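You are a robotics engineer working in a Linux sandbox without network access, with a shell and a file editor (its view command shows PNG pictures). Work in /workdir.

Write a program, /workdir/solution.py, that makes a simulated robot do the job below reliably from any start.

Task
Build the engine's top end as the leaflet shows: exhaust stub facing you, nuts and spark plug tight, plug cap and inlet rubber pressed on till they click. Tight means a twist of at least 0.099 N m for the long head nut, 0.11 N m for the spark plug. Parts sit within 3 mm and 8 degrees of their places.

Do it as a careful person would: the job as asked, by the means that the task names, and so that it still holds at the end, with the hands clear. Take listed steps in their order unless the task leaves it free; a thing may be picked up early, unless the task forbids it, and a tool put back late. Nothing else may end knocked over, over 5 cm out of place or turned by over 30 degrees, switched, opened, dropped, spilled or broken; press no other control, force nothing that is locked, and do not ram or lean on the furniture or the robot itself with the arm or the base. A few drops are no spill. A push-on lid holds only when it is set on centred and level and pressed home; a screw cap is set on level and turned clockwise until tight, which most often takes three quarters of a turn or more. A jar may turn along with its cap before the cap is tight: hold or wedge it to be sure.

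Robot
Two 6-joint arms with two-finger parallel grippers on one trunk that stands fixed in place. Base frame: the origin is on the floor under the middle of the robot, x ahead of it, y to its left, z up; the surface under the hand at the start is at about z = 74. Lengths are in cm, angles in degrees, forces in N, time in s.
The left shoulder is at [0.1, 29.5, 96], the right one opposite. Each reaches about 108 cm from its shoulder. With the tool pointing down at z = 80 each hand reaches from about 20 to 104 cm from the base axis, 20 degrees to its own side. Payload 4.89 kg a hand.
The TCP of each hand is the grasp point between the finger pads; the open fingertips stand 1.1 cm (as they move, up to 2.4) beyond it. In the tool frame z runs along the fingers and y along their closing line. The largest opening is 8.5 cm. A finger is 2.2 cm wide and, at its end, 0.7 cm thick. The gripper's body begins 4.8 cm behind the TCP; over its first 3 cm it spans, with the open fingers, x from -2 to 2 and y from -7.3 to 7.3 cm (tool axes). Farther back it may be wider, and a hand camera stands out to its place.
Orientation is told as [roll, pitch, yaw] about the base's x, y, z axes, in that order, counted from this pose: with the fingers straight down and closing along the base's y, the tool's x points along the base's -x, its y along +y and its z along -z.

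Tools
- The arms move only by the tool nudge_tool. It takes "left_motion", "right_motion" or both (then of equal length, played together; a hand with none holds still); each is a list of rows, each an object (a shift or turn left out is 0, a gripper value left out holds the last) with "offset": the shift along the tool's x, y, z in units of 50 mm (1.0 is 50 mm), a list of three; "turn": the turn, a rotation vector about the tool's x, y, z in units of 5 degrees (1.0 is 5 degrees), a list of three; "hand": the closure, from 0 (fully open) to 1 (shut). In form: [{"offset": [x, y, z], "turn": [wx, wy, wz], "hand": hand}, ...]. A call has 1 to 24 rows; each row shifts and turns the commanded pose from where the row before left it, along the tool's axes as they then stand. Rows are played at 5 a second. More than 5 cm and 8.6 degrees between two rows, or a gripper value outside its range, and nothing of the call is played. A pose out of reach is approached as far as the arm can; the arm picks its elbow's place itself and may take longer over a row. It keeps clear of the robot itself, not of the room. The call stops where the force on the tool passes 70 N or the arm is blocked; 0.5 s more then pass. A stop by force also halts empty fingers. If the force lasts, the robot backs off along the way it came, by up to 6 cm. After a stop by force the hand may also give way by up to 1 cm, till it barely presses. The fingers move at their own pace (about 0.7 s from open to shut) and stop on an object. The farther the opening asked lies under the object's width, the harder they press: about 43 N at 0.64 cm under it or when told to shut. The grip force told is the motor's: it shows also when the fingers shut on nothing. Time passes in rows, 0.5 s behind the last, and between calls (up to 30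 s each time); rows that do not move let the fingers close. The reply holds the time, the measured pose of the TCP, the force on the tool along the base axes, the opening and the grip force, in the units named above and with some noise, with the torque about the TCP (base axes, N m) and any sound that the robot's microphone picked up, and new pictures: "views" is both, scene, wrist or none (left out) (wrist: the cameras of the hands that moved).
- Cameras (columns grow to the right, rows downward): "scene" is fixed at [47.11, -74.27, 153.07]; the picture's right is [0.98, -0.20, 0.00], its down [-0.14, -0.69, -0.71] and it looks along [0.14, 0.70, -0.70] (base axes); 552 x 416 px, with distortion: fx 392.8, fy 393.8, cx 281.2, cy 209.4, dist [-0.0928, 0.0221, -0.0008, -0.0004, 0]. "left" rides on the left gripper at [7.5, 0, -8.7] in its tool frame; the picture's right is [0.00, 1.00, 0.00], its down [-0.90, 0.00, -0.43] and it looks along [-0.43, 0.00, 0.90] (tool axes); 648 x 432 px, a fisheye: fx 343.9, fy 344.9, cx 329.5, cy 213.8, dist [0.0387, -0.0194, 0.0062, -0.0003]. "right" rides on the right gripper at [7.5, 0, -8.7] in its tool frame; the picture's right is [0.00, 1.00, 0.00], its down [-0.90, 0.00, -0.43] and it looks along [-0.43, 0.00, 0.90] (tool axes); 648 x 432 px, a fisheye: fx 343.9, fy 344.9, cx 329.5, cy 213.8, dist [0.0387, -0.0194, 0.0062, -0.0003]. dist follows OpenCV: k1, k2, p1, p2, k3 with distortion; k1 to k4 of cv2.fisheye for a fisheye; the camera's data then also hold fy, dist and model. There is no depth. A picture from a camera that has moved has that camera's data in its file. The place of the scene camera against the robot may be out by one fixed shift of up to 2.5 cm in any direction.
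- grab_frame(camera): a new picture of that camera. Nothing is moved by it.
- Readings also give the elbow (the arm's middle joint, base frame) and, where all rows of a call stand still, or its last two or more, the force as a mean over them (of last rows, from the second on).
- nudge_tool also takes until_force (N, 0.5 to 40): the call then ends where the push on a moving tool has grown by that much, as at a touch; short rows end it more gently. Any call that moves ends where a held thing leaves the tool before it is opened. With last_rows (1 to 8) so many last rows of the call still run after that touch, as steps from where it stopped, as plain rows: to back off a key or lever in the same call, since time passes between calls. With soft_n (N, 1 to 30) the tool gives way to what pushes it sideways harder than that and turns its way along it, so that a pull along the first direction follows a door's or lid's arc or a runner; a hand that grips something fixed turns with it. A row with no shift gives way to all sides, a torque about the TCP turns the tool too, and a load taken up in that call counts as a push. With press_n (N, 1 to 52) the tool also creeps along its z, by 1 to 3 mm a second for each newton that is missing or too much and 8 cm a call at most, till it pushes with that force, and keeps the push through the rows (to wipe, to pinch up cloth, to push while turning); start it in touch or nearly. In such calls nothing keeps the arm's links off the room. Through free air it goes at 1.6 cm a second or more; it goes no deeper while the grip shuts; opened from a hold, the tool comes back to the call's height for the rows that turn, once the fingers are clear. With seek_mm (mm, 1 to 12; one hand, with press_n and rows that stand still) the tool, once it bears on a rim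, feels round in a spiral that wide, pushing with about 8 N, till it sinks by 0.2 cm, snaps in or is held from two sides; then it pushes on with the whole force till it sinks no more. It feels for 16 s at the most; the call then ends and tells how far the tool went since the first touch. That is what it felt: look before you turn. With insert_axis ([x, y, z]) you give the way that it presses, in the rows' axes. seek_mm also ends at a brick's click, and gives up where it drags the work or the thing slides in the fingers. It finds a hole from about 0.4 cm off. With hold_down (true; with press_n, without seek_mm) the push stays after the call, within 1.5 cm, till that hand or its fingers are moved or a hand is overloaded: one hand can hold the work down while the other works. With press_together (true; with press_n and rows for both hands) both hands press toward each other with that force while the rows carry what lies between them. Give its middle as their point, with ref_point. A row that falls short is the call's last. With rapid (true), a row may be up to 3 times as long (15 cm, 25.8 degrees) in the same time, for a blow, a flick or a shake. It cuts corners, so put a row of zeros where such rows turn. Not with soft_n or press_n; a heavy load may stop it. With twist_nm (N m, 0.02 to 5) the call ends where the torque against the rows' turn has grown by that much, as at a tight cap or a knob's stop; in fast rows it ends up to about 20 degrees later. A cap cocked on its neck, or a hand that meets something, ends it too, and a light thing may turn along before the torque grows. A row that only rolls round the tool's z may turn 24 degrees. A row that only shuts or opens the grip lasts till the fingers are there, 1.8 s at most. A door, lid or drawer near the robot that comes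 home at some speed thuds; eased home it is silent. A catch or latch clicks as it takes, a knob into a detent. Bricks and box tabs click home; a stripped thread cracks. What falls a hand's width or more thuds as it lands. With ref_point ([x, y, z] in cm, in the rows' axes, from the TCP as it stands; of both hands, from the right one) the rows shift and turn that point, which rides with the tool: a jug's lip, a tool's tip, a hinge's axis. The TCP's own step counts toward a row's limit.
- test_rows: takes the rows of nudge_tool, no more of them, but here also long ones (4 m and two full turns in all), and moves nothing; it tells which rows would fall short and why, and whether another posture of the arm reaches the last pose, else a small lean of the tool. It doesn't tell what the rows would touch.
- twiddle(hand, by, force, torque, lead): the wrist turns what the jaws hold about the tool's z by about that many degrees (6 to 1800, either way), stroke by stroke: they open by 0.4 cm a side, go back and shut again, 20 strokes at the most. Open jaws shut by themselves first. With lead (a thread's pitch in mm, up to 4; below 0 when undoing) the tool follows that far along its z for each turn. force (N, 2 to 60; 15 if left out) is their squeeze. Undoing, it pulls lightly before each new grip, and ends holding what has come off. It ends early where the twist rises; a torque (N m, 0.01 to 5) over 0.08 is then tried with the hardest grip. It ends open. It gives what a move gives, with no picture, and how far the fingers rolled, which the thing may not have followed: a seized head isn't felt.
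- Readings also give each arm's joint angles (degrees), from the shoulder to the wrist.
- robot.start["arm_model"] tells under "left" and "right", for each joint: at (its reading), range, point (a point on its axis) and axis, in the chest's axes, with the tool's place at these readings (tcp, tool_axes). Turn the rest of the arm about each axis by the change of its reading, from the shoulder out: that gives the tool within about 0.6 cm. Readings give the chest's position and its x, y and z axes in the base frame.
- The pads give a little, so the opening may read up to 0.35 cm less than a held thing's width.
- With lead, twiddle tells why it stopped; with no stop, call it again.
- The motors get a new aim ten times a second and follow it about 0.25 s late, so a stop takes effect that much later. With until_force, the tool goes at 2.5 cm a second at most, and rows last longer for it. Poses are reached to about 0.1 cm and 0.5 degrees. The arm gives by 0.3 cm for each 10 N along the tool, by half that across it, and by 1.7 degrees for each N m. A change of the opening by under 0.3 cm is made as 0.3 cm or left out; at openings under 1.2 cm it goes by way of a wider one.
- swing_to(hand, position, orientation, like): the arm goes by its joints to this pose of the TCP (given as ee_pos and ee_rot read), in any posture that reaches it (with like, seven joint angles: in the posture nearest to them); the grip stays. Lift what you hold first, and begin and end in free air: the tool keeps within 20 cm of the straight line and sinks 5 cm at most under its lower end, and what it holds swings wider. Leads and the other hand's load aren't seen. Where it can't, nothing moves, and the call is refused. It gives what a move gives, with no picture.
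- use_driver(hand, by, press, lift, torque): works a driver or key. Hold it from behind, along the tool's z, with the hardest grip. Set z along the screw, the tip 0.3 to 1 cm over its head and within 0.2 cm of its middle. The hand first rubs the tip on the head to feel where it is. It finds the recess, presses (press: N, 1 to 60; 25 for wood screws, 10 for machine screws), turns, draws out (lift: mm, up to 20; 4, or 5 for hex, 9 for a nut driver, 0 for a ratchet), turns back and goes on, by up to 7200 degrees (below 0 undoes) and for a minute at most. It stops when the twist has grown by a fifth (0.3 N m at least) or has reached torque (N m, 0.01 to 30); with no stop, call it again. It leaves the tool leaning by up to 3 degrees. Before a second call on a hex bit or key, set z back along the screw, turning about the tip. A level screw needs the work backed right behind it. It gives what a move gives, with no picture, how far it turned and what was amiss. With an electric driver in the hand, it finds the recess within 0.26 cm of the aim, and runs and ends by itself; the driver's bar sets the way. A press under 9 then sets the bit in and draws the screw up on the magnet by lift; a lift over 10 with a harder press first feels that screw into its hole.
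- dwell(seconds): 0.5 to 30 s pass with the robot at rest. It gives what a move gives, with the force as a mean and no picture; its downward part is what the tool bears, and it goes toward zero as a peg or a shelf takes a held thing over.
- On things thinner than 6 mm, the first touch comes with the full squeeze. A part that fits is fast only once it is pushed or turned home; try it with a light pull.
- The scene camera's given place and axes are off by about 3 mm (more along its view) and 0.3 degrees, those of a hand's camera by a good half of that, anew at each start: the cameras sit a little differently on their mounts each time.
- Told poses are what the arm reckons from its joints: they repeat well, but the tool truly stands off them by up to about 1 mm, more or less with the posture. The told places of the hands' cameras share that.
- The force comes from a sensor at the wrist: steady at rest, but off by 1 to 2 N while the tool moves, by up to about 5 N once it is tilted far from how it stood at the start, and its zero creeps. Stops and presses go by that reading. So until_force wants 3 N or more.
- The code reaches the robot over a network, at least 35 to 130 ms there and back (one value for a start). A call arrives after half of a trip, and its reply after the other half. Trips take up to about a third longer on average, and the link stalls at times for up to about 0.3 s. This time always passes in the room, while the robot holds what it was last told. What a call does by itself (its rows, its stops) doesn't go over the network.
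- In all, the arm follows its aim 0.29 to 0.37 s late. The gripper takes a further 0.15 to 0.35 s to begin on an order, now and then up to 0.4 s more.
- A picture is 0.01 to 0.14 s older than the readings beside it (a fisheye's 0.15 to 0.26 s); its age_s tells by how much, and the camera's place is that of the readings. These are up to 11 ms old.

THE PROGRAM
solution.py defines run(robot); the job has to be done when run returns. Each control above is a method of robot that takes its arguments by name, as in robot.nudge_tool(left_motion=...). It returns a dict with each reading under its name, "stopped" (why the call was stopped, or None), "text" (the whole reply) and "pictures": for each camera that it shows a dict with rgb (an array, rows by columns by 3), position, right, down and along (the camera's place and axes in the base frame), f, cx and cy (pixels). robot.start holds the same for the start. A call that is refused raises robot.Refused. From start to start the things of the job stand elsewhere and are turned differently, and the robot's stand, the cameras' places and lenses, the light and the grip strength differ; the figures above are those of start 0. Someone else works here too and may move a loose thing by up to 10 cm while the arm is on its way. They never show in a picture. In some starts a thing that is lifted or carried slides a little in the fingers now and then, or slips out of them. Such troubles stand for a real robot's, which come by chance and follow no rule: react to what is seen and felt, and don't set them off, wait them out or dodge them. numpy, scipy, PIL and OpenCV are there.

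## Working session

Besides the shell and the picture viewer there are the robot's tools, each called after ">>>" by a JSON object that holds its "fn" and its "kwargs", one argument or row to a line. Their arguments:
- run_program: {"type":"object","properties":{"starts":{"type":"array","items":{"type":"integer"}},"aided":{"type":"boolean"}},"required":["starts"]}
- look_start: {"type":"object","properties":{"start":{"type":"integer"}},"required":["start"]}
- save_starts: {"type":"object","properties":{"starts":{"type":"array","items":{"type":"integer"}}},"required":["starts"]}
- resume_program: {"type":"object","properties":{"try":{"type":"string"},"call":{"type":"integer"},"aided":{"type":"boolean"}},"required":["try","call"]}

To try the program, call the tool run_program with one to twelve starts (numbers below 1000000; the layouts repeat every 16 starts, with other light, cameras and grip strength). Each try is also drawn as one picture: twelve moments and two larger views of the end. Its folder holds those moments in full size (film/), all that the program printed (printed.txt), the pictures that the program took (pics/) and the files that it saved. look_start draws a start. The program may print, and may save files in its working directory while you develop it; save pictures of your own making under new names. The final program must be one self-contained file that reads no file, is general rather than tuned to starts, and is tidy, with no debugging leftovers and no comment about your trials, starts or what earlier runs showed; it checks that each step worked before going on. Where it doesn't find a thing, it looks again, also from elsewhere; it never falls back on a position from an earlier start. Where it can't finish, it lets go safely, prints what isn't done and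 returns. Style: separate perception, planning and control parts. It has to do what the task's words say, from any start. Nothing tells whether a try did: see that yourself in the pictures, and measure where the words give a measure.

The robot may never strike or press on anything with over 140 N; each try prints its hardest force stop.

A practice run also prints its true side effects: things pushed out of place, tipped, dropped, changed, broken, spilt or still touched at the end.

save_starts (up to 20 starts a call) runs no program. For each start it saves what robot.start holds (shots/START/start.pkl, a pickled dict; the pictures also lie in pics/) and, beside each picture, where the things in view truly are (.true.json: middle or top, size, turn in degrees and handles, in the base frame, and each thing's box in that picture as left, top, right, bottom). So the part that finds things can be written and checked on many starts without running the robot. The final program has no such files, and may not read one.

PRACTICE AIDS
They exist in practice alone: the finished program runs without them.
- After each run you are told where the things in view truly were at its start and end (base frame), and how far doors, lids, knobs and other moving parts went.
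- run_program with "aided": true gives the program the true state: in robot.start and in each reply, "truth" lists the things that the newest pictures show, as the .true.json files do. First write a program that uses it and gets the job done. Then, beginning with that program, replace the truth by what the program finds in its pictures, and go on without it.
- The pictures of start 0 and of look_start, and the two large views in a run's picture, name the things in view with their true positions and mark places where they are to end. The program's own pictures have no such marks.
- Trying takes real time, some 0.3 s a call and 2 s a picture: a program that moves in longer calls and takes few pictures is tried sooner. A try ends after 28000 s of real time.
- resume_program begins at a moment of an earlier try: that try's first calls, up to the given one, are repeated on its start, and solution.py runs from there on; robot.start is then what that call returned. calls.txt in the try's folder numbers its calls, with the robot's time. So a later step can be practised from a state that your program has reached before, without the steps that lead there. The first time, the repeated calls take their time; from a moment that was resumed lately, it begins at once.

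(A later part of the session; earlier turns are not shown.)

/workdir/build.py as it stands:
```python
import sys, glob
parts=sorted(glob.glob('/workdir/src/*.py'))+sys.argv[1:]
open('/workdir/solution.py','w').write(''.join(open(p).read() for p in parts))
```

View /workdir/runs/040_start205/film.png

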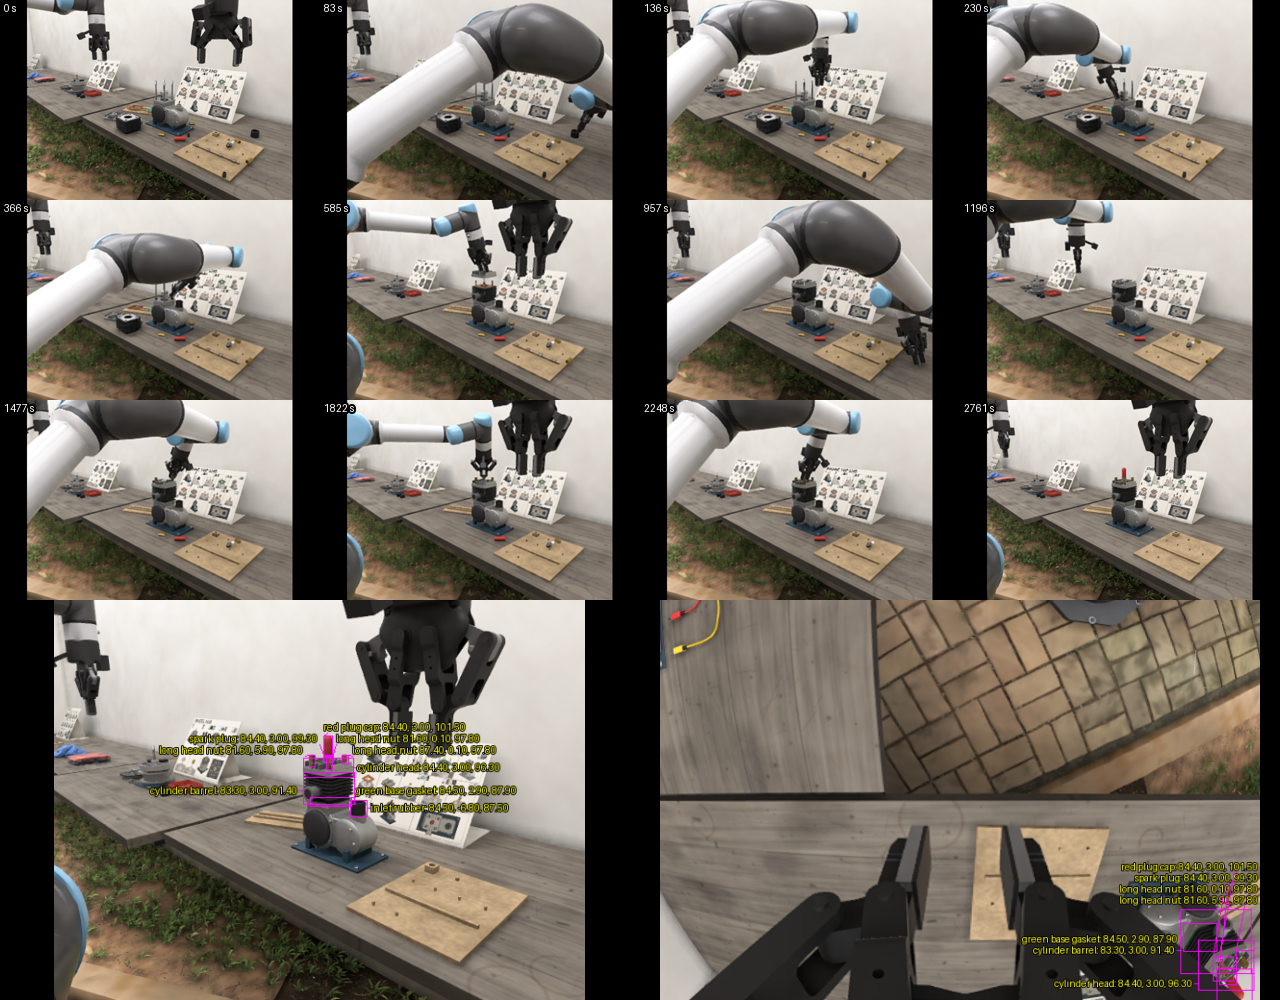

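```bash
cd /workdir; cat src/h_job.py
```

```text
# ======================================================================================
# Control: handling one part
# ======================================================================================

class Handler:
    """Takes parts up, sets them on the crankcase and puts them down."""

    def __init__(self, crew):
        self.crew, self.world = crew, crew.world
        self.failures = []

    def come_to(self, arm, tool, back, slack=0.35):
        """Brings the open fingers from above down to a pose; draws back if they meet something."""
        way = way_out(tool, back)
        arm.settle(moved(way[2], 1.2 * back))
        for _ in range(2):
            if arm.leans:
                break
            if not arm.slide(way[2], tool, step=0.35, until_force=5)['stopped'] or gap(arm.tool, tool)[0] < slack:
                return
        self.failures.append(tool)
        arm.slide(*way[2:])
        raise Setback('the fingers met something on their way down')

    def misses(self, thing):
        """The failed tool poses at this thing."""
        return [tool for tool in self.failures if np.linalg.norm(tool[:3, 3] - thing.middle) < thing.kind.size / 2 + 2.5]

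    def pick(self, arm, thing, grips):
        """Takes a thing in the first of the grips that the hand can get to, and lifts it."""
        kind, grips = thing.kind, [grip for grip in grips if grip.opening == grips[0].opening]
        grip = grips[self.crew.travel(arm, (way_out(grip.tool, grip.back)[-1] for grip in grips), grips[0].opening)]
        fit = fit_again(thing, arm.look(), self.world)
        if fit.support < 0.55 * thing.support:
            raise Setback(f'the {kind.name} has moved')
        seen = fit.pose @ inverse(thing.pose)
        grip = replace(grip, part=seen @ grip.part, tool=seen @ grip.tool)
        self.come_to(arm, grip.tool, grip.back)
        if grip.shallow:
            arm.slide(moved(arm.aim, -0.5 * Z), step=0.05, until_force=3)
            arm.slide(moved(arm.aim, -0.3 * Z))
        squeeze, least = np.multiply((HANDLES[kind].squeeze, HANDLES[kind].squeeze or grip.width), 0.85 if grip.span else 1)
        if arm.set_width(grip.width - 0.15 if grip.shallow else squeeze)['stopped'] and not grip.shallow:
            arm.set_width(squeeze)
        arm.wait()
        if not arm.grips(least, 1.1 * grip.span or grip.width) or grip.shallow and arm.width < grip.width - 0.09:
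            self.failures.append(grip.tool)
            arm.set_width(grip.opening)
            arm.slide(*way_out(grip.tool, grip.back)[2:])
            raise Setback(f'the fingers missed the {kind.name}')
        self.world.things.remove(thing)
        arm.load = Load(kind, grip, moved(grip.hold, apply(inverse(arm.tool), grip.tool[:3, 3]) * [1, 0, 1]), arm.width)
        way = way_out(arm.tool if grip.shallow else arm.aim, grip.back)
        if grip.shallow:
            arm.slide(way[1], step=0.25)
            arm.set_width(0)
        arm.slide(*way[1:])
        if not grip.span:
            self.check_hold(arm, arm.look())

    def check_hold(self, arm, view):
        """Finds how the part lies in the fingers now."""
        load = arm.load
        if not arm.grips(load.width):
            raise Setback(f'the {load.kind.name} slipped out')
        fit = fit_held(load.kind, view, load.hold)
        if fit.support < 0.35 * load.support:
            raise Setback(f'the {load.kind.name} has turned in the fingers')
        load.hold, load.support = fit.pose, fit.support

    def aim_at(self, arm, place):
        """Brings the held part right above its place; gives the setting and the crankcase as seen from there."""
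        load = arm.load
        for _ in range(3):
            settings = settings_for(self.crew.planners(arm), place, self.world.engine, load.hold, load.width, arm.joints)
            hovers = (setting.tool(self.world.engine, place.entry + HOVER, load.hold) for setting in settings)
            setting = settings[self.crew.travel(arm, hovers)]
            view, planned, engine = arm.look(), load.hold, self.world.engine
            self.check_hold(arm, view)
            engine = sight_engine(view, self.world, [(load.kind.shape, view.tool @ load.hold)]) @ engine
            distance, angle = gap(planned, load.hold)
            if distance < 0.3 and angle < 4:
                arm.settle(setting.tool(engine, place.entry + 0.3, load.hold))
                return setting, engine
        raise Setback(f'the {load.kind.name} keeps sliding in the fingers')

    def lower(self, arm, place, engine):
        """Lowers the held part along its guide, feeling for the way where it catches; once on the guide, it may leave the fingers."""
        def foot():
            return (inverse(engine) @ arm.tool @ arm.load.hold)[:3, 3]

        def height():
            return foot()[2]
        caught, down, wiggles = np.inf, place.release + place.slack, itertools.cycle((0, 0.7, -1.4, 2.1, -2.8, 1.4))
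        for _ in range(12):
            entering = height() > place.entry - 0.5
            goal = max(place.release, place.entry - 0.8) if entering else place.release
            reply = arm.slide(moved(arm.aim, (goal - height()) * Z), step=0.15 if entering else 0.4, until_force=4 if entering else 6)
            if reply['stopped'] and height() > down:
                stuck, caught = caught - height() < 0.15, height()
                if stuck:
                    part = arm.aim @ arm.load.hold
                    arm.press(8, 4, seek_mm=3)
                    if height() > max(caught - 0.7, down):
                        arm.slide(moved(part @ turn(Z, next(wiggles)) @ inverse(arm.load.hold), 0.4 * Z))
            if not arm.grips(arm.load.width):
                if min(caught, height()) < place.entry - 0.2:
                    return
                raise Setback(f'the {place.kind.name} slipped out')
            if flat_distance(foot(), place.spot) > 0.8:
                break
            if height() < down:
                if reply['stopped'] or self.is_guided(arm):
                    return
                break
        arm.slide(moved(arm.aim, (place.entry + HOVER - height()) * Z), step=0.5)
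        raise Setback(f'the {place.kind.name} does not go on')

    @staticmethod
    def is_guided(arm):
        """Feels whether something holds the part from the side."""
        start = arm.aim
        reply = arm.slide(start @ shift(y=0.7), step=0.07, until_force=3)
        arm.slide(start)
        return bool(reply['stopped'])

    def let_go(self, arm, opening, back):
        arm.set_width(opening)
        arm.load = None
        arm.slide(moved(arm.aim, 5 * back), step=1.0)

    def put_down(self, arm, grips):
        """Sets the held part down in the first of these grips that the hand can get to; gives the thing."""
        grip = grips[self.crew.travel(arm, (way_out(grip.tool, grip.back)[-1] for grip in grips))]
        way = way_out(grip.tool, grip.back)
        arm.slide(way[3])
        arm.slide(way[2], moved(grip.tool, -0.6 * Z), step=0.15, until_force=4)
        arm.ease()
        thing = Thing(arm.load.kind, grip.part)
        self.let_go(arm, grip.opening, grip.back)
        self.world.things.append(thing)
        return thing

    def free_places(self, arm):
        """Grips in which the held part could be set down on the bare table, within easy reach."""
        load, shoulder = arm.load, arm.kinematics.points[0]
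        handy = shoulder + 65 * unit((arm.tool[:3, 3] - shoulder) * [1, 1, 0])
        spots = free_spots(self.world, handy, load.kind.size / 2)[:30:5]
        grips = [grip for spot in spots for grip in grips_at(spot, load.kind, load.grip, load.hold)]
        return clear_grips(self.crew.planners(arm), grips, arm.joints)

    def shove(self, thing):
        """Pushes a part that no grip gets at to where it has more room."""
        arm, shoves = self.crew.best_arm(lambda arm: shoves_for(self.crew.planners(arm, [thing]), self.world, thing, arm.joints))
        shoves = shunning(shoves[:200], self.failures)
        shove = shoves[self.crew.travel(arm, (way_out(shove.tool, shove.back)[-1] for shove in shoves), 0.0)]
        self.come_to(arm, shove.tool, shove.back)
        self.failures.append(shove.tool)
        if thing.kind.flat:
            arm.slide(moved(arm.aim, -0.6 * Z), step=0.05, until_force=4)
            arm.slide(moved(arm.aim, -0.12 * Z))
        arm.slide(moved(arm.aim, shove.sweep), step=0.4, until_force=12)
        thing.pose = moved(thing.pose, (arm.tool[:3, 3] - shove.tool[:3, 3]) * [1, 1, 0])
        arm.slide(*way_out(arm.aim, shove.back)[1:])


# ======================================================================================
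# Control: pressing and screwing a part home
# ======================================================================================

class Fastener:
    """Presses and screws home the parts that sit in their places."""

    def __init__(self, crew, handler):
        self.crew, self.world, self.handler = crew, crew.world, handler

    def come_to(self, arm, options, tool_of, opening, slack=0.35):
        """Brings the fingers to the first option that they can get to; gives it and the shift seen from there."""
        ways = (way_out(tool_of(option), option.back)[-1] for option in options)
        option = options[self.crew.travel(arm, ways, opening)]
        seen = sight_engine(arm.look(), self.world)
        self.handler.come_to(arm, seen @ tool_of(option), option.back, slack)
        return option, seen

    def fasten(self, thing):
        if thing.kind in THREADS:
            self.screw(thing)
        elif thing.kind is DOWEL:
            self.seat_dowel(thing)
        elif thing.kind in SNAPPING:
            self.press_on_top(thing)

    def press_till_click(self, arm, forces):
        """Presses down, harder each time; tells whether something clicked."""
        clicks = self.crew.link.clicks
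        for force in forces:
            if self.crew.link.clicks == clicks:
                arm.press(force)
        return self.crew.link.clicks > clicks

    def press_on_top(self, thing):
        """Presses on a part's top with the fingertips until it clicks."""
        arm, pushes = self.crew.best_arm(lambda arm: pushes_for(self.crew.planners(arm, [thing]), thing, arm.joints))
        self.come_to(arm, pushes, lambda push: push.tool, pushes[0].opening, slack=2.0)
        clicks = self.crew.link.clicks
        touched = arm.slide(moved(arm.aim, -3.0 * Z), step=0.2, until_force=4)['stopped']
        clicked = self.crew.link.clicks > clicks or touched and self.press_till_click(arm, (15, 30, 52))
        arm.slide(moved(arm.aim, 5 * Z))
        if not touched:
            raise Missing
        if not clicked:
            raise Setback(f'the {thing.kind.name} does not click')

    def seat_dowel(self, thing):
        """Works a dowel into the mouth of its seat, presses on its rim astride the stud and feels whether it is home."""
        def straddle(width):
            arm.ease()
            arm.set_width(grip.opening)
            arm.settle(moved(home, 0.8 * Z))
            arm.set_width(width)
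        grips = shunning(seated_grips(thing), self.handler.failures)
        arm, grips = self.crew.best_arm(lambda arm: clear_grips(self.crew.planners(arm, [thing]), grips, arm.joints))
        grips = [grip for grip in grips if grip.opening == grips[0].opening]
        grip, seen = self.come_to(arm, grips, lambda grip: grip.tool, grips[0].opening)
        home = moved(seen @ grip.tool, DOWEL_OVERLAP * Z)
        arm.set_width(0)
        felt = arm.grips(grip.width)
        if felt:
            arm.press(14, 4, seek_mm=2)
        straddle(ON_STUD)
        for force in (30, 40, 52):
            if arm.tool[2, 3] > home[2, 3] + 0.05:
                arm.press(force)
        straddle(CLEAR_OF_STUD)
        touched = arm.slide(moved(home, -0.6 * Z), step=0.1, until_force=4)['stopped']
        proud = arm.tool[2, 3] - home[2, 3]
        self.handler.let_go(arm, grip.opening, grip.back)
        if not felt and not touched:
            raise Missing
        if proud > 0.3:
            self.handler.failures.append(grip.tool)
            raise Setback('the dowel stands proud of its seat')

    def screw(self, thing):
        """Turns a part down its thread, stroke by stroke, until it is tight."""
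        thread = THREADS[thing.kind]
        arm, strokes = self.crew.best_arm(lambda arm: strokes_for(self.crew.planners(arm, [thing]), thing.pose, thread, arm.joints))
        stroke, seen = self.come_to(arm, strokes, lambda stroke: stroke.tool(0), thread.opening)
        try:
            Spanner(arm, replace(stroke, axis=seen @ stroke.axis), thread).turn_until_tight()
        finally:
            self.handler.let_go(arm, thread.opening, Z)


class Spanner:
    """Uses the fingers as a spanner on a part's flats."""

    TIGHT = 0.16  # N m, well above what the job asks
    MOST_TURNS = 10

    def __init__(self, arm, stroke, thread):
        self.arm, self.stroke, self.thread = arm, stroke, thread
        self.shut, self.open = {'hand': 1.0}, {'hand': arm.closure(thread.opening)}

    def swing(self, degrees, pace=24.0):
        """Rows that take the tool round the part; only an upright tool may go fast."""
        count = math.ceil(abs(degrees) / (pace if self.stroke.upright else min(pace, 8.3)))
        return [self.arm.row(self.stroke.tool(0), self.stroke.tool(degrees / max(count, 1)))] * count

    def go_back(self):
        arm = self.arm
        arm.play([self.open] + self.swing(-self.stroke.angle_of(arm.aim)))
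        arm.trim()
        arm.slide(self.stroke.tool(0))

    def twist(self):
        return self.arm.twist(self.stroke.axis[:3, 3])

    def turn_until_tight(self):
        sweep = self.stroke.sweep
        self.start_thread()
        for _ in range(round(self.MOST_TURNS * 360 / sweep)):
            resists = self.arm.play([self.shut] + self.swing(sweep, self.thread.pace), twist_nm=0.1)['stopped']
            self.go_back()
            if resists:
                if self.tighten():
                    return
                self.go_back()
        raise Setback('the thread does not take hold')

    def start_thread(self):
        """A first slow stroke that bears lightly on the part."""
        arm = self.arm
        arm.set_width(0)
        if arm.width < 0.7 * self.thread.flats:
            raise Missing
        if not arm.grips(1.08 * self.thread.flats):
            raise Setback('the fingers missed the flats')
        arm.play(arm.rows([moved(arm.aim, -0.1 * Z)]) + self.swing(self.stroke.sweep, 8.0), twist_nm=0.1)
        self.go_back()

    def tighten(self):
        """Turns on in small steps, over one flat at the most; tells whether the part bore the full twist."""
        arm, slack, twists = self.arm, self.twist(), []
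        arm.set_width(0)
        for _ in range(17):
            arm.play(self.swing(4))
            twists.append(self.twist() - slack)
            if len(twists) > 1 and np.mean(twists[-2:]) > self.TIGHT:
                return True
            if len(twists) > 3 and max(twists) < 0.04 and arm.width < self.thread.flats + 0.04:
                break
        return False


# ======================================================================================
# The job
# ======================================================================================

AWKWARD = 4.0  # the cost of a grip from which on a part is better pushed clear first


class Job:
    """Goes through the leaflet's steps."""

    def __init__(self, robot):
        self.world = World(TABLE)
        self.crew = Crew(Link(robot), self.world)
        self.scout = Scout(self.crew)
        self.handler = Handler(self.crew)
        self.fastener = Fastener(self.crew, self.handler)
        self.steps = list(LEAFLET_STEPS)

    def run(self):
        try:
            self.scout.begin()
            self.build()
            print('The top end is built.')
        except Setback as setback:
            print(f'Stopped: {setback}. Not done: {", ".join(place.kind.name for place in self.steps)}.')
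        for arm in self.crew.arms:
            with contextlib.suppress(Setback):
                self.crew.park(arm)

    def build(self):
        while self.steps:
            self.install(self.steps[0])
            self.steps.pop(0)

    def install(self, place):
        for _ in range(3):
            thing, clicked = self.persist(25, lambda: self.set_on(self.fetch(place), place))
            try:
                return None if clicked else self.persist(8, lambda: self.fastener.fasten(thing))
            except Missing:
                self.world.things.remove(thing)
                self.scout.note_lost(thing.kind, thing.middle)
        raise Setback(f'the {place.kind.name} does not stay in its place')

    def persist(self, attempts, step):
        """Tries a step until it works, with empty hands each time."""
        for left in reversed(range(attempts)):
            try:
                return step()
            except Setback as setback:
                self.free_hands()
                if not left or isinstance(setback, DeadEnd):
                    raise
                print(f'Trying again: {setback}.')

    def free_hands(self):
        """Puts down what a hand holds; a part that has slipped out is to be looked for below the hand."""
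        for arm in self.crew.arms:
            for _ in range(3):
                if arm.load and arm.grips(arm.load.width):
                    with contextlib.suppress(Setback):
                        self.handler.put_down(arm, self.handler.free_places(arm)[:5] + [arm.load.grip])
            if arm.load:
                self.scout.note_lost(arm.load.kind, apply(arm.tool @ arm.load.hold, (0, 0, 0)))
                if arm.grips(arm.load.width):
                    arm.slide(moved(arm.aim, (self.world.table - arm.aim[2, 3]) * Z), step=0.4, until_force=4)
                self.handler.let_go(arm, arm.load.width + 0.9, Z)

    def plan(self, thing, place, moving=True):
        """The better arm for a thing, its grips, and whether they bring the thing straight to its place."""
        floor, failures = float(self.world.floor(thing.middle)), self.handler.failures

        def clear(grips):
            return {arm: clear_grips(self.crew.planners(arm, [thing]), shunning(grips, failures), arm.joints) for arm in self.crew.arms}
        fitting = clear(grips_of(thing, floor))
        plans = {arm: direct_grips(self.crew.planners(arm, [thing]), grips, place, self.world.engine, arm.joints)
                 for arm, grips in fitting.items()}
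        direct = any(plans.values())
        if not direct and moving:
            plans = clear(list(moving_grips(thing))) if thing.kind.radius else fitting
        arm = min(plans, key=lambda arm: (plans[arm][0].cost if plans[arm] else np.inf,
                                          flat_distance(arm.kinematics.points[0], thing.middle)))
        return arm, plans[arm], direct

    def fetch(self, place):
        """Takes up a part for this place, after moving it if it lies awkwardly; gives the arm that holds it."""
        thing = self.scout.likeliest(place.kind)
        for _ in range(4):
            thing = self.scout.close_up(self.plan(thing, place)[0], thing)
            arm, grips, direct = self.plan(thing, place)
            misses = len(self.handler.misses(thing))
            if not grips or grips[0].cost > AWKWARD or misses % 4 == 3:
                with contextlib.suppress(Setback):
                    self.handler.shove(thing)
                    continue
            if not grips or misses % 9 == 8:
                self.handler.failures.append(pose(thing.middle))
                self.scout.give_up(thing)
                raise Setback(f'the {thing.kind.name} cannot be taken there')
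            self.handler.pick(arm, thing, grips)
            if direct:
                return arm
            options = self.handler.free_places(arm)
            suited = (grip for grip in options[:24:3] if self.plan(Thing(thing.kind, grip.part), place, False)[2])
            thing = self.handler.put_down(arm, [*itertools.islice(suited, 1), *options])
        raise Setback(f'the {thing.kind.name} can only be held in the wrong way')

    def set_on(self, arm, place):
        """Brings the held part into its place and lets go of it; gives the thing, and whether it has clicked home."""
        kind = place.kind
        setting, engine = self.handler.aim_at(arm, place)
        clicks = self.crew.link.clicks
        self.handler.lower(arm, place, engine)
        forces = (8, 15) if arm.grips(arm.load.width) else ()
        clicked = kind in SNAPPING and (self.crew.link.clicks > clicks or self.fastener.press_till_click(arm, forces))
        self.handler.let_go(arm, setting.opening, setting.back)
        thing = Thing(kind, self.world.engine @ shift(z=place.seat) @ setting.frame, fitted=True)
        self.world.things.append(thing)
        return thing, clicked


def run(robot):
    Job(robot).run()
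```

```bash
cd /workdir; ls runs/040_start205/pics | grep png | sort -n | tail -22; sed -n 1140,1215p runs/040_start205/calls.txt | cut -c1-220; cat dev/show.py; cat dev/mkresume.py; cat dev/trace.py
```

```text
1153_right.png
1163_left.png
1211_left.png
1214_left.png
1219_left.png
1222_left.png
1225_left.png
1228_left.png
1231_left.png
1234_left.png
1237_left.png
1242_right.png
1251_right.png
1255_right.png
1268_left.png
1278_left.png
1289_left.png
1299_left.png
1310_left.png
1322_left.png
1332_left.png
1342_left.png
1140 2465.6 s nudge_tool
1141 2467.1 s nudge_tool
1142 2468.8 s nudge_tool
1143 2478.2 s nudge_tool
1144 2479.3 s dwell
1145 2479.4 s grab_frame
1146 2485.0 s nudge_tool
1147 2486.1 s dwell
1148 2486.1 s grab_frame
1149 2495.5 s nudge_tool
1150 2498.6 s nudge_tool
1151 2499.7 s dwell
1152 2499.8 s grab_frame
1153 2507.8 s nudge_tool
1154 2508.9 s dwell
1155 2509.0 s grab_frame
1156 2513.3 s nudge_tool
1157 2514.3 s dwell
1158 2514.4 s grab_frame
1159 2518.2 s nudge_tool
1160 2519.3 s dwell
1161 2519.4 s grab_frame
1162 2525.2 s nudge_tool
1163 2526.3 s dwell
1164 2526.4 s grab_frame
1165 2530.7 s nudge_tool
1166 2531.8 s dwell
1167 2531.9 s grab_frame
1168 2536.1 s nudge_tool
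1169 2537.2 s dwell
1170 2537.2 s grab_frame
1171 2544.8 s nudge_tool
1172 2549.3 s nudge_tool
1173 2554.8 s nudge_tool
1174 2555.9 s dwell
1175 2556.0 s grab_frame
1176 2557.4 s nudge_tool
1177 2558.5 s nudge_tool
1178 2559.6 s nudge_tool
1179 2561.7 s nudge_tool
1180 2563.4 s nudge_tool
1181 2564.5 s dwell
1182 2566.6 s nudge_tool
1183 2567.7 s dwell
1184 2567.8 s grab_frame
1185 2574.0 s nudge_tool
1186 2576.5 s nudge_tool
1187 2577.6 s dwell
1188 2577.7 s grab_frame
1189 2579.0 s nudge_tool
1190 2580.1 s nudge_tool
1191 2582.4 s nudge_tool
1192 2584.8 s nudge_tool
1193 2587.1 s nudge_tool
1194 2589.4 s nudge_tool
1195 2591.6 s nudge_tool
1196 2593.3 s nudge_tool
1197 2598.9 s nudge_tool
1198 2600.2 s nudge_tool
1199 2605.3 s nudge_tool
1200 2606.4 s dwell
1201 2606.5 s grab_frame
1202 2608.0 s nudge_tool
1203 2610.1 s nudge_tool
1204 2612.7 s nudge_tool
1205 2615.1 s nudge_tool
1206 2617.4 s nudge_tool
1207 2619.7 s nudge_tool
1208 2621.2 s nudge_tool
1209 2623.4 s nudge_tool
1210 2624.4 s dwell
1211 2624.5 s grab_frame
1212 2626.1 s nudge_tool
1213 2628.2 s nudge_tool
1214 2630.7 s nudge_tool
1215 2633.0 s nudge_tool
exec(open('/workdir/dev/lib.py').read())
ns=list(map(int,sys.argv[2].split(','))); V=runviews(sys.argv[1],set(ns)); sc=float(sys.argv[3]) if len(sys.argv)>3 else 0.75
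crop=tuple(map(int,sys.argv[4].split(','))) if len(sys.argv)>4 else None
ims=[]
for n in ns:
    im=raw(V[n],scale=sc,crop=crop); cv2.putText(im,str(n),(4,16),0,0.55,(0,0,255),2); ims.append(im)
save(ims,min(len(ims),max(1,1500//ims[0].shape[1])))
"""mkresume.py RUN VIEW script.py : builds solution.py that goes on from that view's grab_frame call"""
exec(open('/workdir/dev/lib.py').read())
import os, base64, subprocess
run, n, script = sys.argv[1], int(sys.argv[2]), sys.argv[3]
folder = glob.glob(f'/workdir/runs/{run}*')[0]; s = int(folder.split('start')[1])
V = runviews(run); total = len(V); V = {k: v for k, v in V.items() if k <= n}
grabs = [l.split()[0] for l in open(folder + '/calls.txt') if 'grab_frame' in l][-total:]
st = pickle.load(open(f'/workdir/shots/{s}/start.pkl', 'rb'))
v = V[n]
mounts = {w.side: (inverse(w.tool) @ w.camera).tolist() for w in V.values()}
first = runviews([r for r in sorted(os.listdir('/workdir/runs')) if r.endswith('start%d' % s) and os.path.exists('/workdir/runs/%s/views.pkl' % r)][0], set(range(1, 60)))
mounts = {**{w.side: (inverse(w.tool) @ w.camera).tolist() for w in list(first.values())[10:]}, **mounts}
middle = v.world.engine[:3, 3]
outline = Mosaic(list(first.values())[:10], *(middle[:2] + Scout.AREA), 74.0).table_outline(74.0); print('outline', outline.round(0).tolist())
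state = dict(outline=outline, start={k: st[k] for k in ('arm_model', 'chest position', 'chest axes')}, mounts=mounts, side=v.side,
             things=[(t.kind.name, t.pose.tolist(), t.fitted) for t in v.world.things], load=v.load and (v.load[0].name, v.load[1].tolist()))
open('/workdir/dev/_state.py', 'w').write('\nSTATE = %r\n' % json.loads(json.dumps(state, default=lambda a: np.asarray(a).tolist())) + '''
def resumed(robot):
    robot.start.update(STATE['start']); job = _S['job'] = Job(robot); kinds = {k.name: k for k in STOCK}
    job.world.things = [Thing(kinds[k], np.array(p), 0.5, 0.8, f) for k, p, f in STATE['things']]
    for arm in job.crew.arms: arm.mount = np.array(STATE['mounts'][arm.side])
    job.scout.surveys = 1; job.world.outline = np.array(STATE['outline'], np.float32)
    for t in job.world.things:
        if t.fitted: job.steps.pop(0)
    return job, job.crew.arms[STATE['side'] == 'right']
def truth(name):
    return [t for t in _S['truth'] if name in t['name']]
_call2 = Link.call
def call2(self, name, **kw):
    r = _call2(self, name, **kw)
    if r.get('truth'): _S['truth'] = r['truth']['things'] if isinstance(r['truth'], dict) else r['truth']
    return r
Link.call = call2
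''')
subprocess.run(['python3', '/workdir/build.py', '/workdir/dev/trace.py', '/workdir/dev/_state.py', script])
print('resume', folder.split('/')[-1], 'call', grabs[n - 1])


# ---- dev tracing (never part of the final program)
import pickle, time as _time, traceback
np.set_printoptions(precision=2, suppress=True, linewidth=200)
_LOG = open('log.txt', 'w'); _S = {'n': 0, 'views': 0, 'link': None, 'job': None}
def log(*a):
    t = _S['link'].readings.get('time', 0) if _S['link'] else 0
    print('%4d %6.1f' % (_S['n'], t), *a, file=_LOG, flush=True)
def _short(r):
    t = r['text']
    keep = [l for l in t.split('\n') if not any(l.startswith(k) for k in ('left_', 'right_', 'left joints', 'right joints', 'chest', 'time', 'stops'))]
    return ' | '.join(keep).replace("the force on the tool changed by as much as was asked; the commanded pose now lies on the row's line, as far along as the tool got", 'TOUCH')[:260]
_call = Link.call
def call(self, name, **kw):
    _S['link'] = self; r = _call(self, name, **kw); _S['n'] += 1
    side = 'left' if 'left_motion' in kw else 'right' if 'right_motion' in kw else None
    txt = _short(r) if name != 'grab_frame' else ''
    if side and (len(kw) > 1 or txt or any('hand' in row for row in kw[side + '_motion'])):
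        log('   .', side[0], len(kw[side + '_motion']), {k: v for k, v in kw.items() if k not in (side + '_motion', 'insert_axis')} or '', np.array(r[side + '_ee_pos']), 'w', r[side + '_width'], 'g', r[side + '_grasp_force'], 'F', np.array(r[side + '_contact_force']), 'Tz', r[side + '_wrist_torque'][2], txt)
    elif 'heard' in txt: log('   .', name, txt)
    if name == 'grab_frame': _S['pic'] = r['pictures'][kw['camera']]
    return r
Link.call = call
_look = Arm.look
def look(self):
    v = _look(self); _S['views'] += 1; v.n = _S['views']; p = _S['pic']
    d = dict(jpg=cv2.imencode('.png', np.asarray(p['rgb'], np.uint8))[1], f=p['f'], fy=p['fy'], cx=p['cx'], cy=p['cy'], dist=p['dist'], camera=v.camera, tool=v.tool, width=v.width, side=self.side)
    if _S['job']: d['world'] = [(t.kind.name, t.pose, t.fitted) for t in _S['job'].world.things]
    if self.load: d['load'] = self.load.kind.name, self.load.hold
    with open('views.pkl', 'ab') as f: pickle.dump(d, f)
    return v
Arm.look = look
def _pose(p): return '%s z%s y%.0f' % (p[:3, 3], p[:3, 2], heading(p[:3, 0]))
def _wrap(owner, name, after=None, before=None):
    f = owner[name] if isinstance(owner, dict) else getattr(owner, name)
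    def g(*a, **k):
        if before: log(before(*a, **k))
        r = f(*a, **k)
        if after: log(after(r, *a, **k))
        return r
    if isinstance(owner, dict): owner[name] = g
    else: setattr(owner, name, g)
_G = globals()
_wrap(_G, 'detect', lambda r, kind, m, *a: 'detect %s v%s: ' % (kind.name, [v.n for v in m.views][-2:]) + '; '.join('%s c%.2f s%.2f%s' % (t.middle, t.contrast, t.support, ' z%.2f' % t.pose[2, 2] if kind.height else '') for t in r))
_wrap(_G, 'fit_again', lambda r, t, v, w: 'again v%d s%.2f/%.2f d%s' % (v.n, r.support, t.support, r.pose[:3, 3] - t.pose[:3, 3]))
_wrap(_G, 'fit_held', lambda r, k, v, h: 'held v%d s%.2f n%d d%s a%.1f' % (v.n, r.support, r.count, r.pose[:3, 3] - h[:3, 3], angle_between(r.pose[:3, 2], h[:3, 2])))
_wrap(_G, 'sight_engine', lambda r, v, w, *a: 'engine v%d d%s at %s' % (v.n, (r @ w.engine)[:2, 3] - w.engine[:2, 3], w.engine[:2, 3]))
#_wrap(_G, 'fit_on_engine', lambda r, p, f, vs, w: 'ON v%d %s s%.2f n%d off%s lean%.1f' % (vs[-1].n, p.kind.name, r.support, r.count, r.pose[:3, 3] - (*p.spot, p.seat), angle_between(r.pose[:3, 2], Z)))
_wrap(Job, 'plan', lambda r, j, t, p, *a: 'plan %s %s' % (r[0].side, ('cost %.2f lean %.0f open %.1f direct %s' % (r[1][0].cost, angle_between(r[1][0].tool[:3, 2], -Z), r[1][0].opening, r[2])) if r[1] else 'NONE'))
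_wrap(Job, 'install', before=lambda j, p: '==== %s %s' % (p.kind.name, p.spot))
_wrap(Handler, 'aim_at', lambda r, h, arm, p: 'aimed lean %.0f err %s' % (angle_between(arm.tool[:3, 2], -Z), (inverse(r[1]) @ arm.tool @ arm.load.hold)[:3, 3] - (*p.spot, p.entry + .3)))
_wrap(Handler, 'lower', lambda r, h, arm, p, e: 'lowered %s' % ((inverse(e) @ arm.tool @ arm.load.hold)[:3, 3] - (*p.spot, 0)))
_wrap(Handler, 'put_down', lambda r, *a: 'put down ' + _pose(r.pose))
_wrap(Spanner, 'twist', lambda r, s: 'twist %.3f w%.2f' % (r, s.arm.width))
_wrap(Spanner, 'tighten', lambda r, s: 'tightened %s' % r)
for _n in ('press_on_top', 'seat_dowel', 'screw'): _wrap(Fastener, _n, lambda r, *a, n=_n: 'done %s %s' % (n, r), lambda *a, n=_n: '-- ' + n)
_follow = Arm.follow
def follow(self, route, target, width=None):
    try: _follow(self, route, target, width)
    except Setback: log('   route', np.array(route).round(0).tolist(), 'target', _pose(target), 'at', _pose(self.tool), self.joints); raise
Arm.follow = follow
_init = Setback.__init__
def _setback(self, *a): _init(self, *a); log('SETBACK', *a)
Setback.__init__ = _setback
def run(robot):
    t0 = _time.time(); job = _S['job'] = Job(robot)
    try: job.run()
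    except Exception: log(traceback.format_exc()); print(traceback.format_exc()[-700:])
    print('calls', _S['n'], 'views', _S['views'], 'real %.0f cpu %.0f' % (_time.time() - t0, _time.process_time()))
_wrap(_G, 'detect_aloft', lambda r, k, vs, w: 'aloft %s v%s: %s' % (k.name, [v.n for v in vs], r and '%s z%.2f s%.2f' % (r.middle, r.pose[2, 2], r.support)))
_wrap(Handler, 'shove', lambda r, h, t: 'shoved to %s' % t.middle, lambda h, t: '-- shove %s' % t.middle)
_wrap(Handler, 'pick', before=lambda h, a, t, g: '-- pick %s z%.2f%s' % (t.middle, t.pose[2, 2], ' shallow' * int(g[0].shallow)))
```

```bash
cd /workdir; cat src/f_control.py
```

```text
# ======================================================================================
# Control: the link to the robot, one arm with its gripper and camera, and both arms
# ======================================================================================

class Setback(Exception):
    """A step did not go as it was meant to."""


class DeadEnd(Setback):
    """A step is not worth trying again."""


class Missing(Exception):
    """A part that was let go in its place is not there."""


class Link:
    """Calls the robot, keeps its newest readings and counts the clicks that it hears."""

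    def __init__(self, robot):
        self.robot, self.readings, self.clicks = robot, dict(robot.start), 0

    def call(self, name, **arguments):
        try:
            reply = getattr(self.robot, name)(**arguments)
        except self.robot.Refused as refusal:
            raise Setback(f'{name} was refused: {refusal}') from None
        self.readings.update(reply)
        heard = ' '.join(line for line in reply['text'].splitlines() if line.startswith('heard'))
        self.clicks += 'snap' in heard or 'click' in heard
        return reply


@dataclass
class Load:
    kind: Kind
    grip: Grip            # how and where it was taken
    hold: np.ndarray      # its pose in the tool frame
    width: float
    support: float = 0.0  # the share of its edges that were last seen in that pose


class Arm:
    ROWS = 24

    def __init__(self, link, side):
        self.link, self.side = link, side
        start = link.readings
        chest = pose(start['chest position'], np.array(start['chest axes']).T)
        self.kinematics = Kinematics(start['arm_model'][side], chest)
        shoulder = self.kinematics.points[0]
        self.parked = self.kinematics.solve(pose(shoulder * [1, 1.1, 1] + (38, 0, 16)) @ DOWN)[0]
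        self.mount = CAMERA_MOUNT
        self.aim = self.tool
        self.load = None

    def reading(self, name):
        return np.array(self.link.readings[f'{self.side}_{name}'], float)

    @property
    def tool(self):
        spin = Rotation.from_euler('xyz', self.reading('ee_rot'), degrees=True).as_matrix()
        return pose(self.reading('ee_pos'), spin) @ DOWN

    @property
    def joints(self):
        return self.reading('joint angles')[self.kinematics.real]

    @property
    def width(self):
        return float(self.reading('width'))

    @property
    def force(self):
        return self.reading('contact_force')

    @property
    def leans(self):
        """Whether the last reply told that a link of the arm bore on something."""
        return 'leant on' in self.link.readings['text']

    def grips(self, width, widest=0.0):
        """Whether the jaws bear on something about this wide, or up to `widest`."""
        play = 0.33 + 0.04 * width
        return width - play < self.width < max(width, widest) + play and self.reading('grasp_force') > 0.5

    @staticmethod
    def closure(width):
        return float(np.interp(width, [0, 0.83, 1.73, 2.52, 4.25, 6.44, 8.53], [1, 0.9, 0.8, 0.7, 0.5, 0.25, 0]))

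    @staticmethod
    def row(start, end):
        step = inverse(start) @ end
        spin = Rotation.from_matrix(step[:3, :3]).as_rotvec(degrees=True)
        return {'offset': (step[:3, 3] / 5).round(8).tolist(), 'turn': (spin / 5).round(8).tolist()}

    def rows(self, tools):
        return [self.row(start, end) for start, end in zip([self.aim, *tools], tools)]

    def play(self, rows, **options):
        """Plays rows until they are through or the robot stops; gives the last reply."""
        reply = None
        for first in range(0, len(rows), self.ROWS):
            batch = rows[first:first + self.ROWS]
            reply = self.link.call('nudge_tool', **{f'{self.side}_motion': batch}, **options)
            for row in batch:
                spin = Rotation.from_rotvec(5 * np.array(row.get('turn', (0, 0, 0))), degrees=True).as_matrix()
                self.aim = self.aim @ pose(5 * np.array(row.get('offset', (0, 0, 0))), spin)
            if reply['stopped'] or 'press_n' in options:
                self.aim = self.tool
                break
        return reply

    def trim(self):
        """Draws the reckoned aim toward the measured pose; for a tool that is at rest in free air."""
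        distance, angle = gap(self.aim, self.tool)
        self.aim = blend(self.aim, self.tool, 1.0 if distance > 0.2 or angle > 0.5 else 0.35)

    @staticmethod
    def steps(start, target, step, spin=7.5):
        distance, angle = gap(start, target)
        count = max(1, math.ceil(distance / step), math.ceil(angle / spin))
        return [blend(start, target, (k + 1) / count) for k in range(count)]

    def slide(self, *targets, step=1.5, **options):
        """Goes straight from pose to pose; gives the reply."""
        tools = [self.aim]
        for target in targets:
            tools += self.steps(tools[-1], target, step)
        return self.play(self.rows(tools[1:]), **options)

    def settle(self, target, within=0.05, tries=3):
        """Comes down onto a pose, anew if the joints, which stick a little, leave the tool beside it."""
        self.slide(target)
        for _ in range(tries):
            self.trim()
            if flat_distance(self.tool[:3, 3], target[:3, 3]) < within and gap(self.tool, target)[0] < 0.12:
                break
            self.slide(moved(target, 0.4 * Z), target)

    def follow(self, route, target, width=None):
        """Goes through the postures of a route and on to the pose `target`; jaws close first, or open last."""
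        self.trim()
        tools = [self.aim]
        for start, end in zip(route, route[1:]):
            fine = self.kinematics.tools(np.linspace(start, end, 60))
            distance, angle = np.sum([gap(a, b) for a, b in zip(fine, fine[1:])], 0)
            count = math.ceil(max(distance / 3.6, angle / 6.5, np.abs(end - start)[:3].max() / 6)) + 1
            shares = np.cumsum(np.r_[0.5, np.ones(count - 1), 0.5]) / count
            for tool in self.kinematics.tools(start + shares[:, None] * (end - start)):
                tools += self.steps(tools[-1], tool, 4.8, 8.4)
        rows = self.rows(tools[1:] + self.steps(tools[-1], target, 4.8, 8.4))
        if width is not None and width < self.width:
            rows[0]['hand'] = self.closure(width)
        elif width is not None:
            rows.append({'hand': self.closure(width)})
        reply = self.play(rows)
        self.trim()
        if not reply['stopped'] and 0.4 < gap(self.tool, target)[0] < 2:
            reply = self.slide(target)
        if reply['stopped'] or gap(self.tool, target)[0] > 1:
            raise Setback(f'the {self.side} arm did not get through ({reply["stopped"]})')

    def set_width(self, width):
        return self.play([{'hand': self.closure(width)}, {}])

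    def press(self, force, rows=8, **options):
        """Pushes straight down; gives the reply."""
        return self.play([{}] * rows, press_n=force, insert_axis=(self.tool[:3, :3].T @ -Z).tolist(), **options)

    def ease(self):
        """Takes the push off a tool that bears on something."""
        for _ in range(4):
            if self.force[2] > 4:
                self.slide(moved(self.aim, 0.035 * self.force[2] * Z))
        self.aim = self.tool

    def wait(self, seconds=0.5):
        return self.link.call('dwell', seconds=seconds)

    def twist(self, point):
        """The torque on the tool about the upright through a point."""
        return float(self.reading('wrist_torque')[2] + np.cross((self.tool[:3, 3] - point) / 100, self.force)[2])

    def look(self):
        """A picture taken at rest."""
        self.wait()
        picture = self.link.call('grab_frame', camera=self.side)['pictures'][self.side]
        axes = nearest_rotation(np.array([picture['right'], picture['down'], picture['along']]).T)
        tool = pose(self.reading('ee_pos'), axes @ CAMERA_MOUNT[:3, :3].T)
        return View(picture, tool @ self.mount, tool, self.width)


class Crew:
    """Moves the two arms among the things on the table: one at a time, while the other is parked."""

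    def __init__(self, link, world):
        self.link, self.world = link, world
        self.arms = [Arm(link, side) for side in ('left', 'right')]

    def other(self, arm):
        return self.arms[arm is self.arms[0]]

    def nearest(self, point):
        return min(self.arms, key=lambda arm: flat_distance(arm.kinematics.points[0], point))

    def planner(self, arm, widths, things, floor=None, parking=False):
        other = self.other(arm)
        centres, radii = other.kinematics.body(other.joints if parking else other.parked, hand_spheres(FULL_OPENING)[-6:])
        placed = [(thing.kind.shape, thing.pose) for thing in things]
        return Planner(arm.kinematics, np.vstack([hand_spheres(width) for width in widths]),
                       Obstacles(floor or self.world.table, placed, centres[0], radii + 2))

    def planners(self, arm, without=()):
        """Gives planners for some openings among the large things, or among the small ones."""
        things = [thing for thing in self.world.things if thing not in without]
        return lambda widths, small: self.planner(arm, widths, [thing for thing in things if thing.small == small],
                                                  self.world.table - 10 * small)

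    def travel(self, arm, tools, width=None, floor=None, parking=False):
        """Goes to the first of these tool poses to which there is a free way, and gives its index."""
        if not parking:
            self.park(self.other(arm))
        planner = self.planner(arm, [min(arm.width, width or arm.width)], self.world.things, floor, parking)
        if arm.load:
            planner.hand = np.vstack([planner.hand, load_spheres(arm.load.kind, arm.load.hold)])
        for index, tool in enumerate(itertools.islice(tools, 6)):
            route = planner.route(arm.joints, arm.kinematics.solve(tool)[0])
            if route:
                arm.follow(route, tool, width)
                return index
        raise Setback(f'the {arm.side} arm has no free way')

    def best_arm(self, plan):
        """The arm for which `plan` gives the cheapest options, and those options."""
        plans = [(options[0].cost, arm.side, arm, options) for arm in self.arms for options in [plan(arm)] if options]
        if not plans:
            raise Setback('neither hand gets to the part')
        return min(plans)[2:]

    def park(self, arm):
        if np.abs(arm.joints - arm.parked).max() > 3:
            self.travel(arm, arm.kinematics.tools(arm.parked), parking=True)
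```

```bash
cd /workdir; python3 - <<'E'
import cv2, numpy as np
d='runs/040_start205/pics/'
ims=[]
for n in ('1242_right','1251_right','1255_right','1268_left','1278_left','1342_left'):
    im=cv2.imread(d+n+'.png'); cv2.putText(im,n,(4,16),0,0.55,(0,0,255),2); ims.append(im)
cv2.imwrite('v/a.png',np.vstack([np.hstack(ims[:2]),np.hstack(ims[2:4]),np.hstack(ims[4:])]))
E
grep -n "CAP\|SNAPPING" src/*.py | cut -c1-200; grep -n "def pushes_for" -A28 src/e_plan3_grasp.py
```

```text
src/b_shapes.py:253:CAP = Kind('plug cap', cap_shape(), scarlet, rectangle(-2.4, 2.4, -1, 1), 1.1, OBLONG, 1, 4.8, 1.03, (1, -0.5, -0.5))
src/b_shapes.py:277:                 Place(CAP, MIDDLE, 28.26, 25.0, 25.0, 1.5)]
src/d_find.py:152:    ends = (0, 180) if kind in (PLUG, CAP) else (0,)
src/d_find.py:187:    slants = range(0, 181 if kind in (BARREL, HEAD, PLUG, CAP) else 91, step)
src/e_plan3_grasp.py:28:           CAP: Handle(2.0, 3.3, 1.3, (0, 15, 30), bare=1.5)}
src/e_plan3_grasp.py:359:SNAPPING = (RUBBER, CAP)
src/g_scout.py:9:         RUBBER: 1, CAP: 1, NUT: 4, PLUG: 1, WASHER: 4, DOWEL: 2}
src/h_job.py:192:        elif thing.kind in SNAPPING:
src/h_job.py:432:        clicked = kind in SNAPPING and (self.crew.link.clicks > clicks or self.fastener.press_till_click(arm, forces))
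335:def pushes_for(planner_for, thing, joints):
336-    """Tool poses with the fingertips just above a part's top, the best first."""
337-    width = 2.2 if thing.kind is RUBBER else 0.0
338-    top = thing.pose @ shift(z=thing.kind.height + 1.5)
339-    options = [Grip(thing.pose, fingertips_on(top @ turn(Z, yaw), lean, width), width, abs(lean) / 15, opening=width, back=Z)
340-               for yaw in range(0, 360, 30) for lean in both_ways((0, 8, 16, 25))]
341-    ways = [[moved(push.tool, -1.8 * Z)] + way_out(push.tool, Z) for push in options]
342-    rooms, postures = rooms_along(planner_for((width,), False), ways)
343-    return sorted((replace(push, cost=push.cost + strain(posture[-1]) + Planner.length(joints, posture[-1]) / 1000)
344-                   for push, room, posture in zip(options, rooms, postures) if room.min() > 0), key=lambda push: push.cost)
345-
346-
347-@dataclass(frozen=True)
348-class Thread:
349-    """How a part is screwed on."""
350-    flats: float   # its width across the flats
351-    height: float  # how far above its seat the fingers end
352-    pace: float    # degrees a row
353-
354-    @property
355-    def opening(self):
356-        return self.flats * 2 / math.sqrt(3) + 0.9
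357-
358-
359-SNAPPING = (RUBBER, CAP)
360-THREADS = {NUT: Thread(1.3, 1.8, 24.0), PLUG: Thread(2.1, 1.7, 15.0)}
361-
362-
363-@dataclass
```

View /workdir/v/a.png

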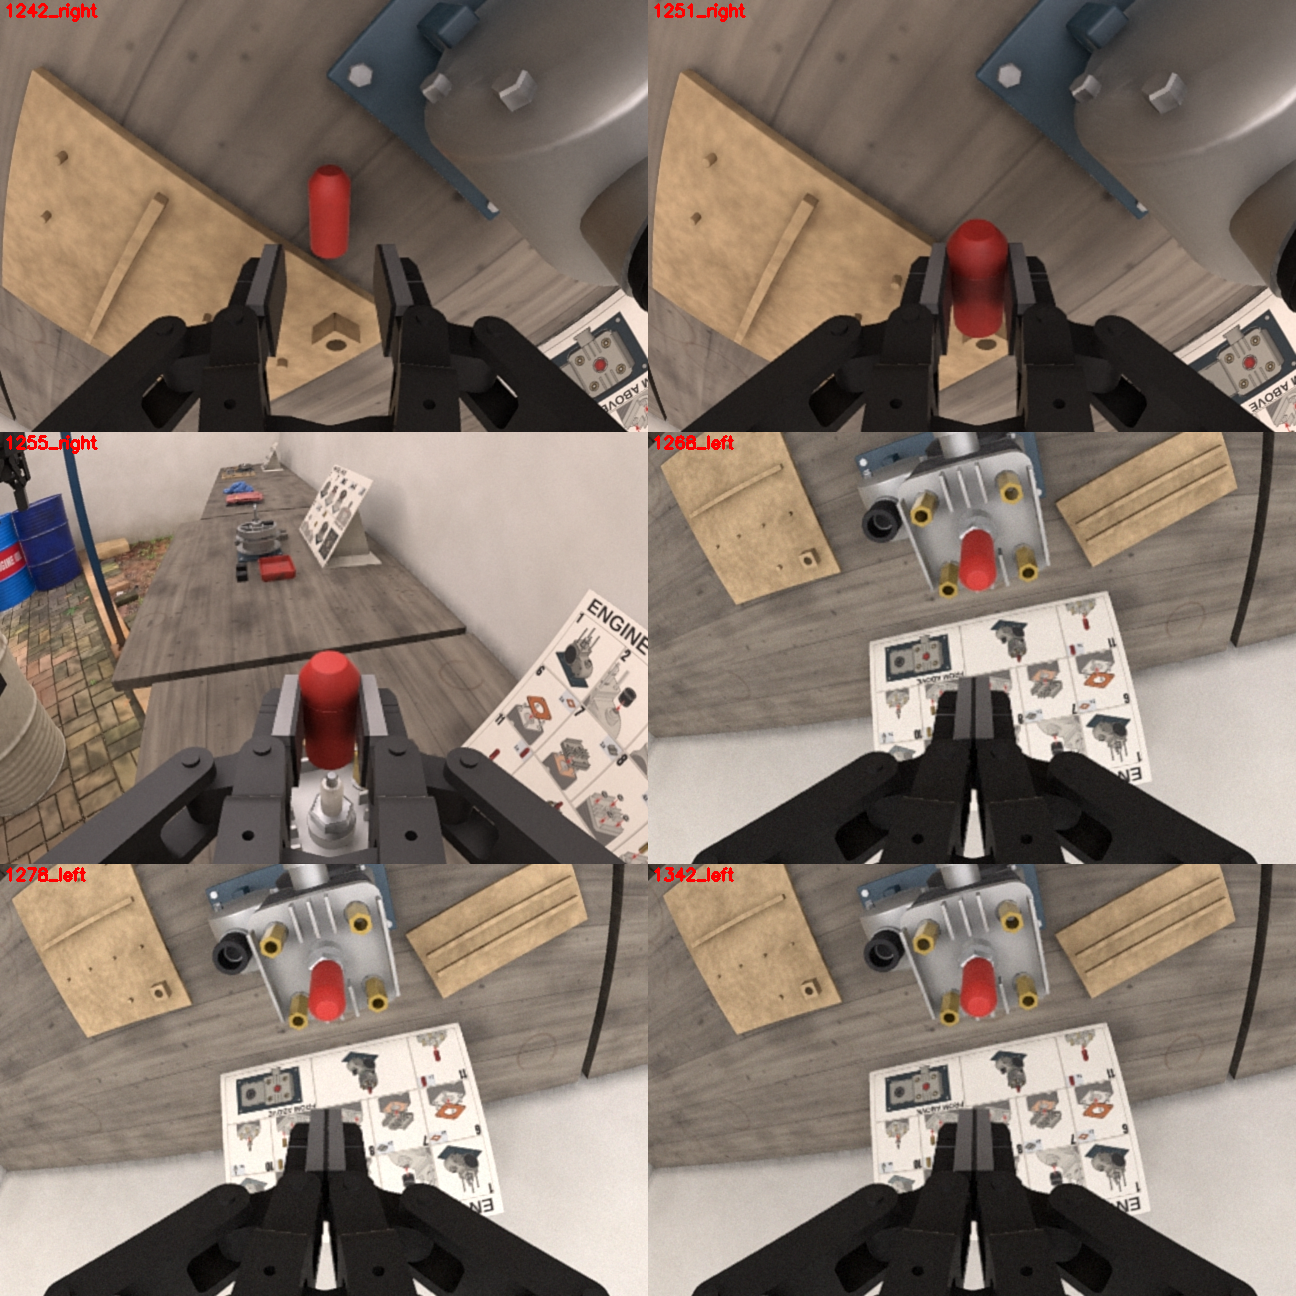

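>>> {"fn": "save_starts", "kwargs": {
  "starts": [205]
}}

```text
shots/205: start.pkl, pics/000_scene.true.json, pics/000_right.true.json, pics/000_left.true.json
```

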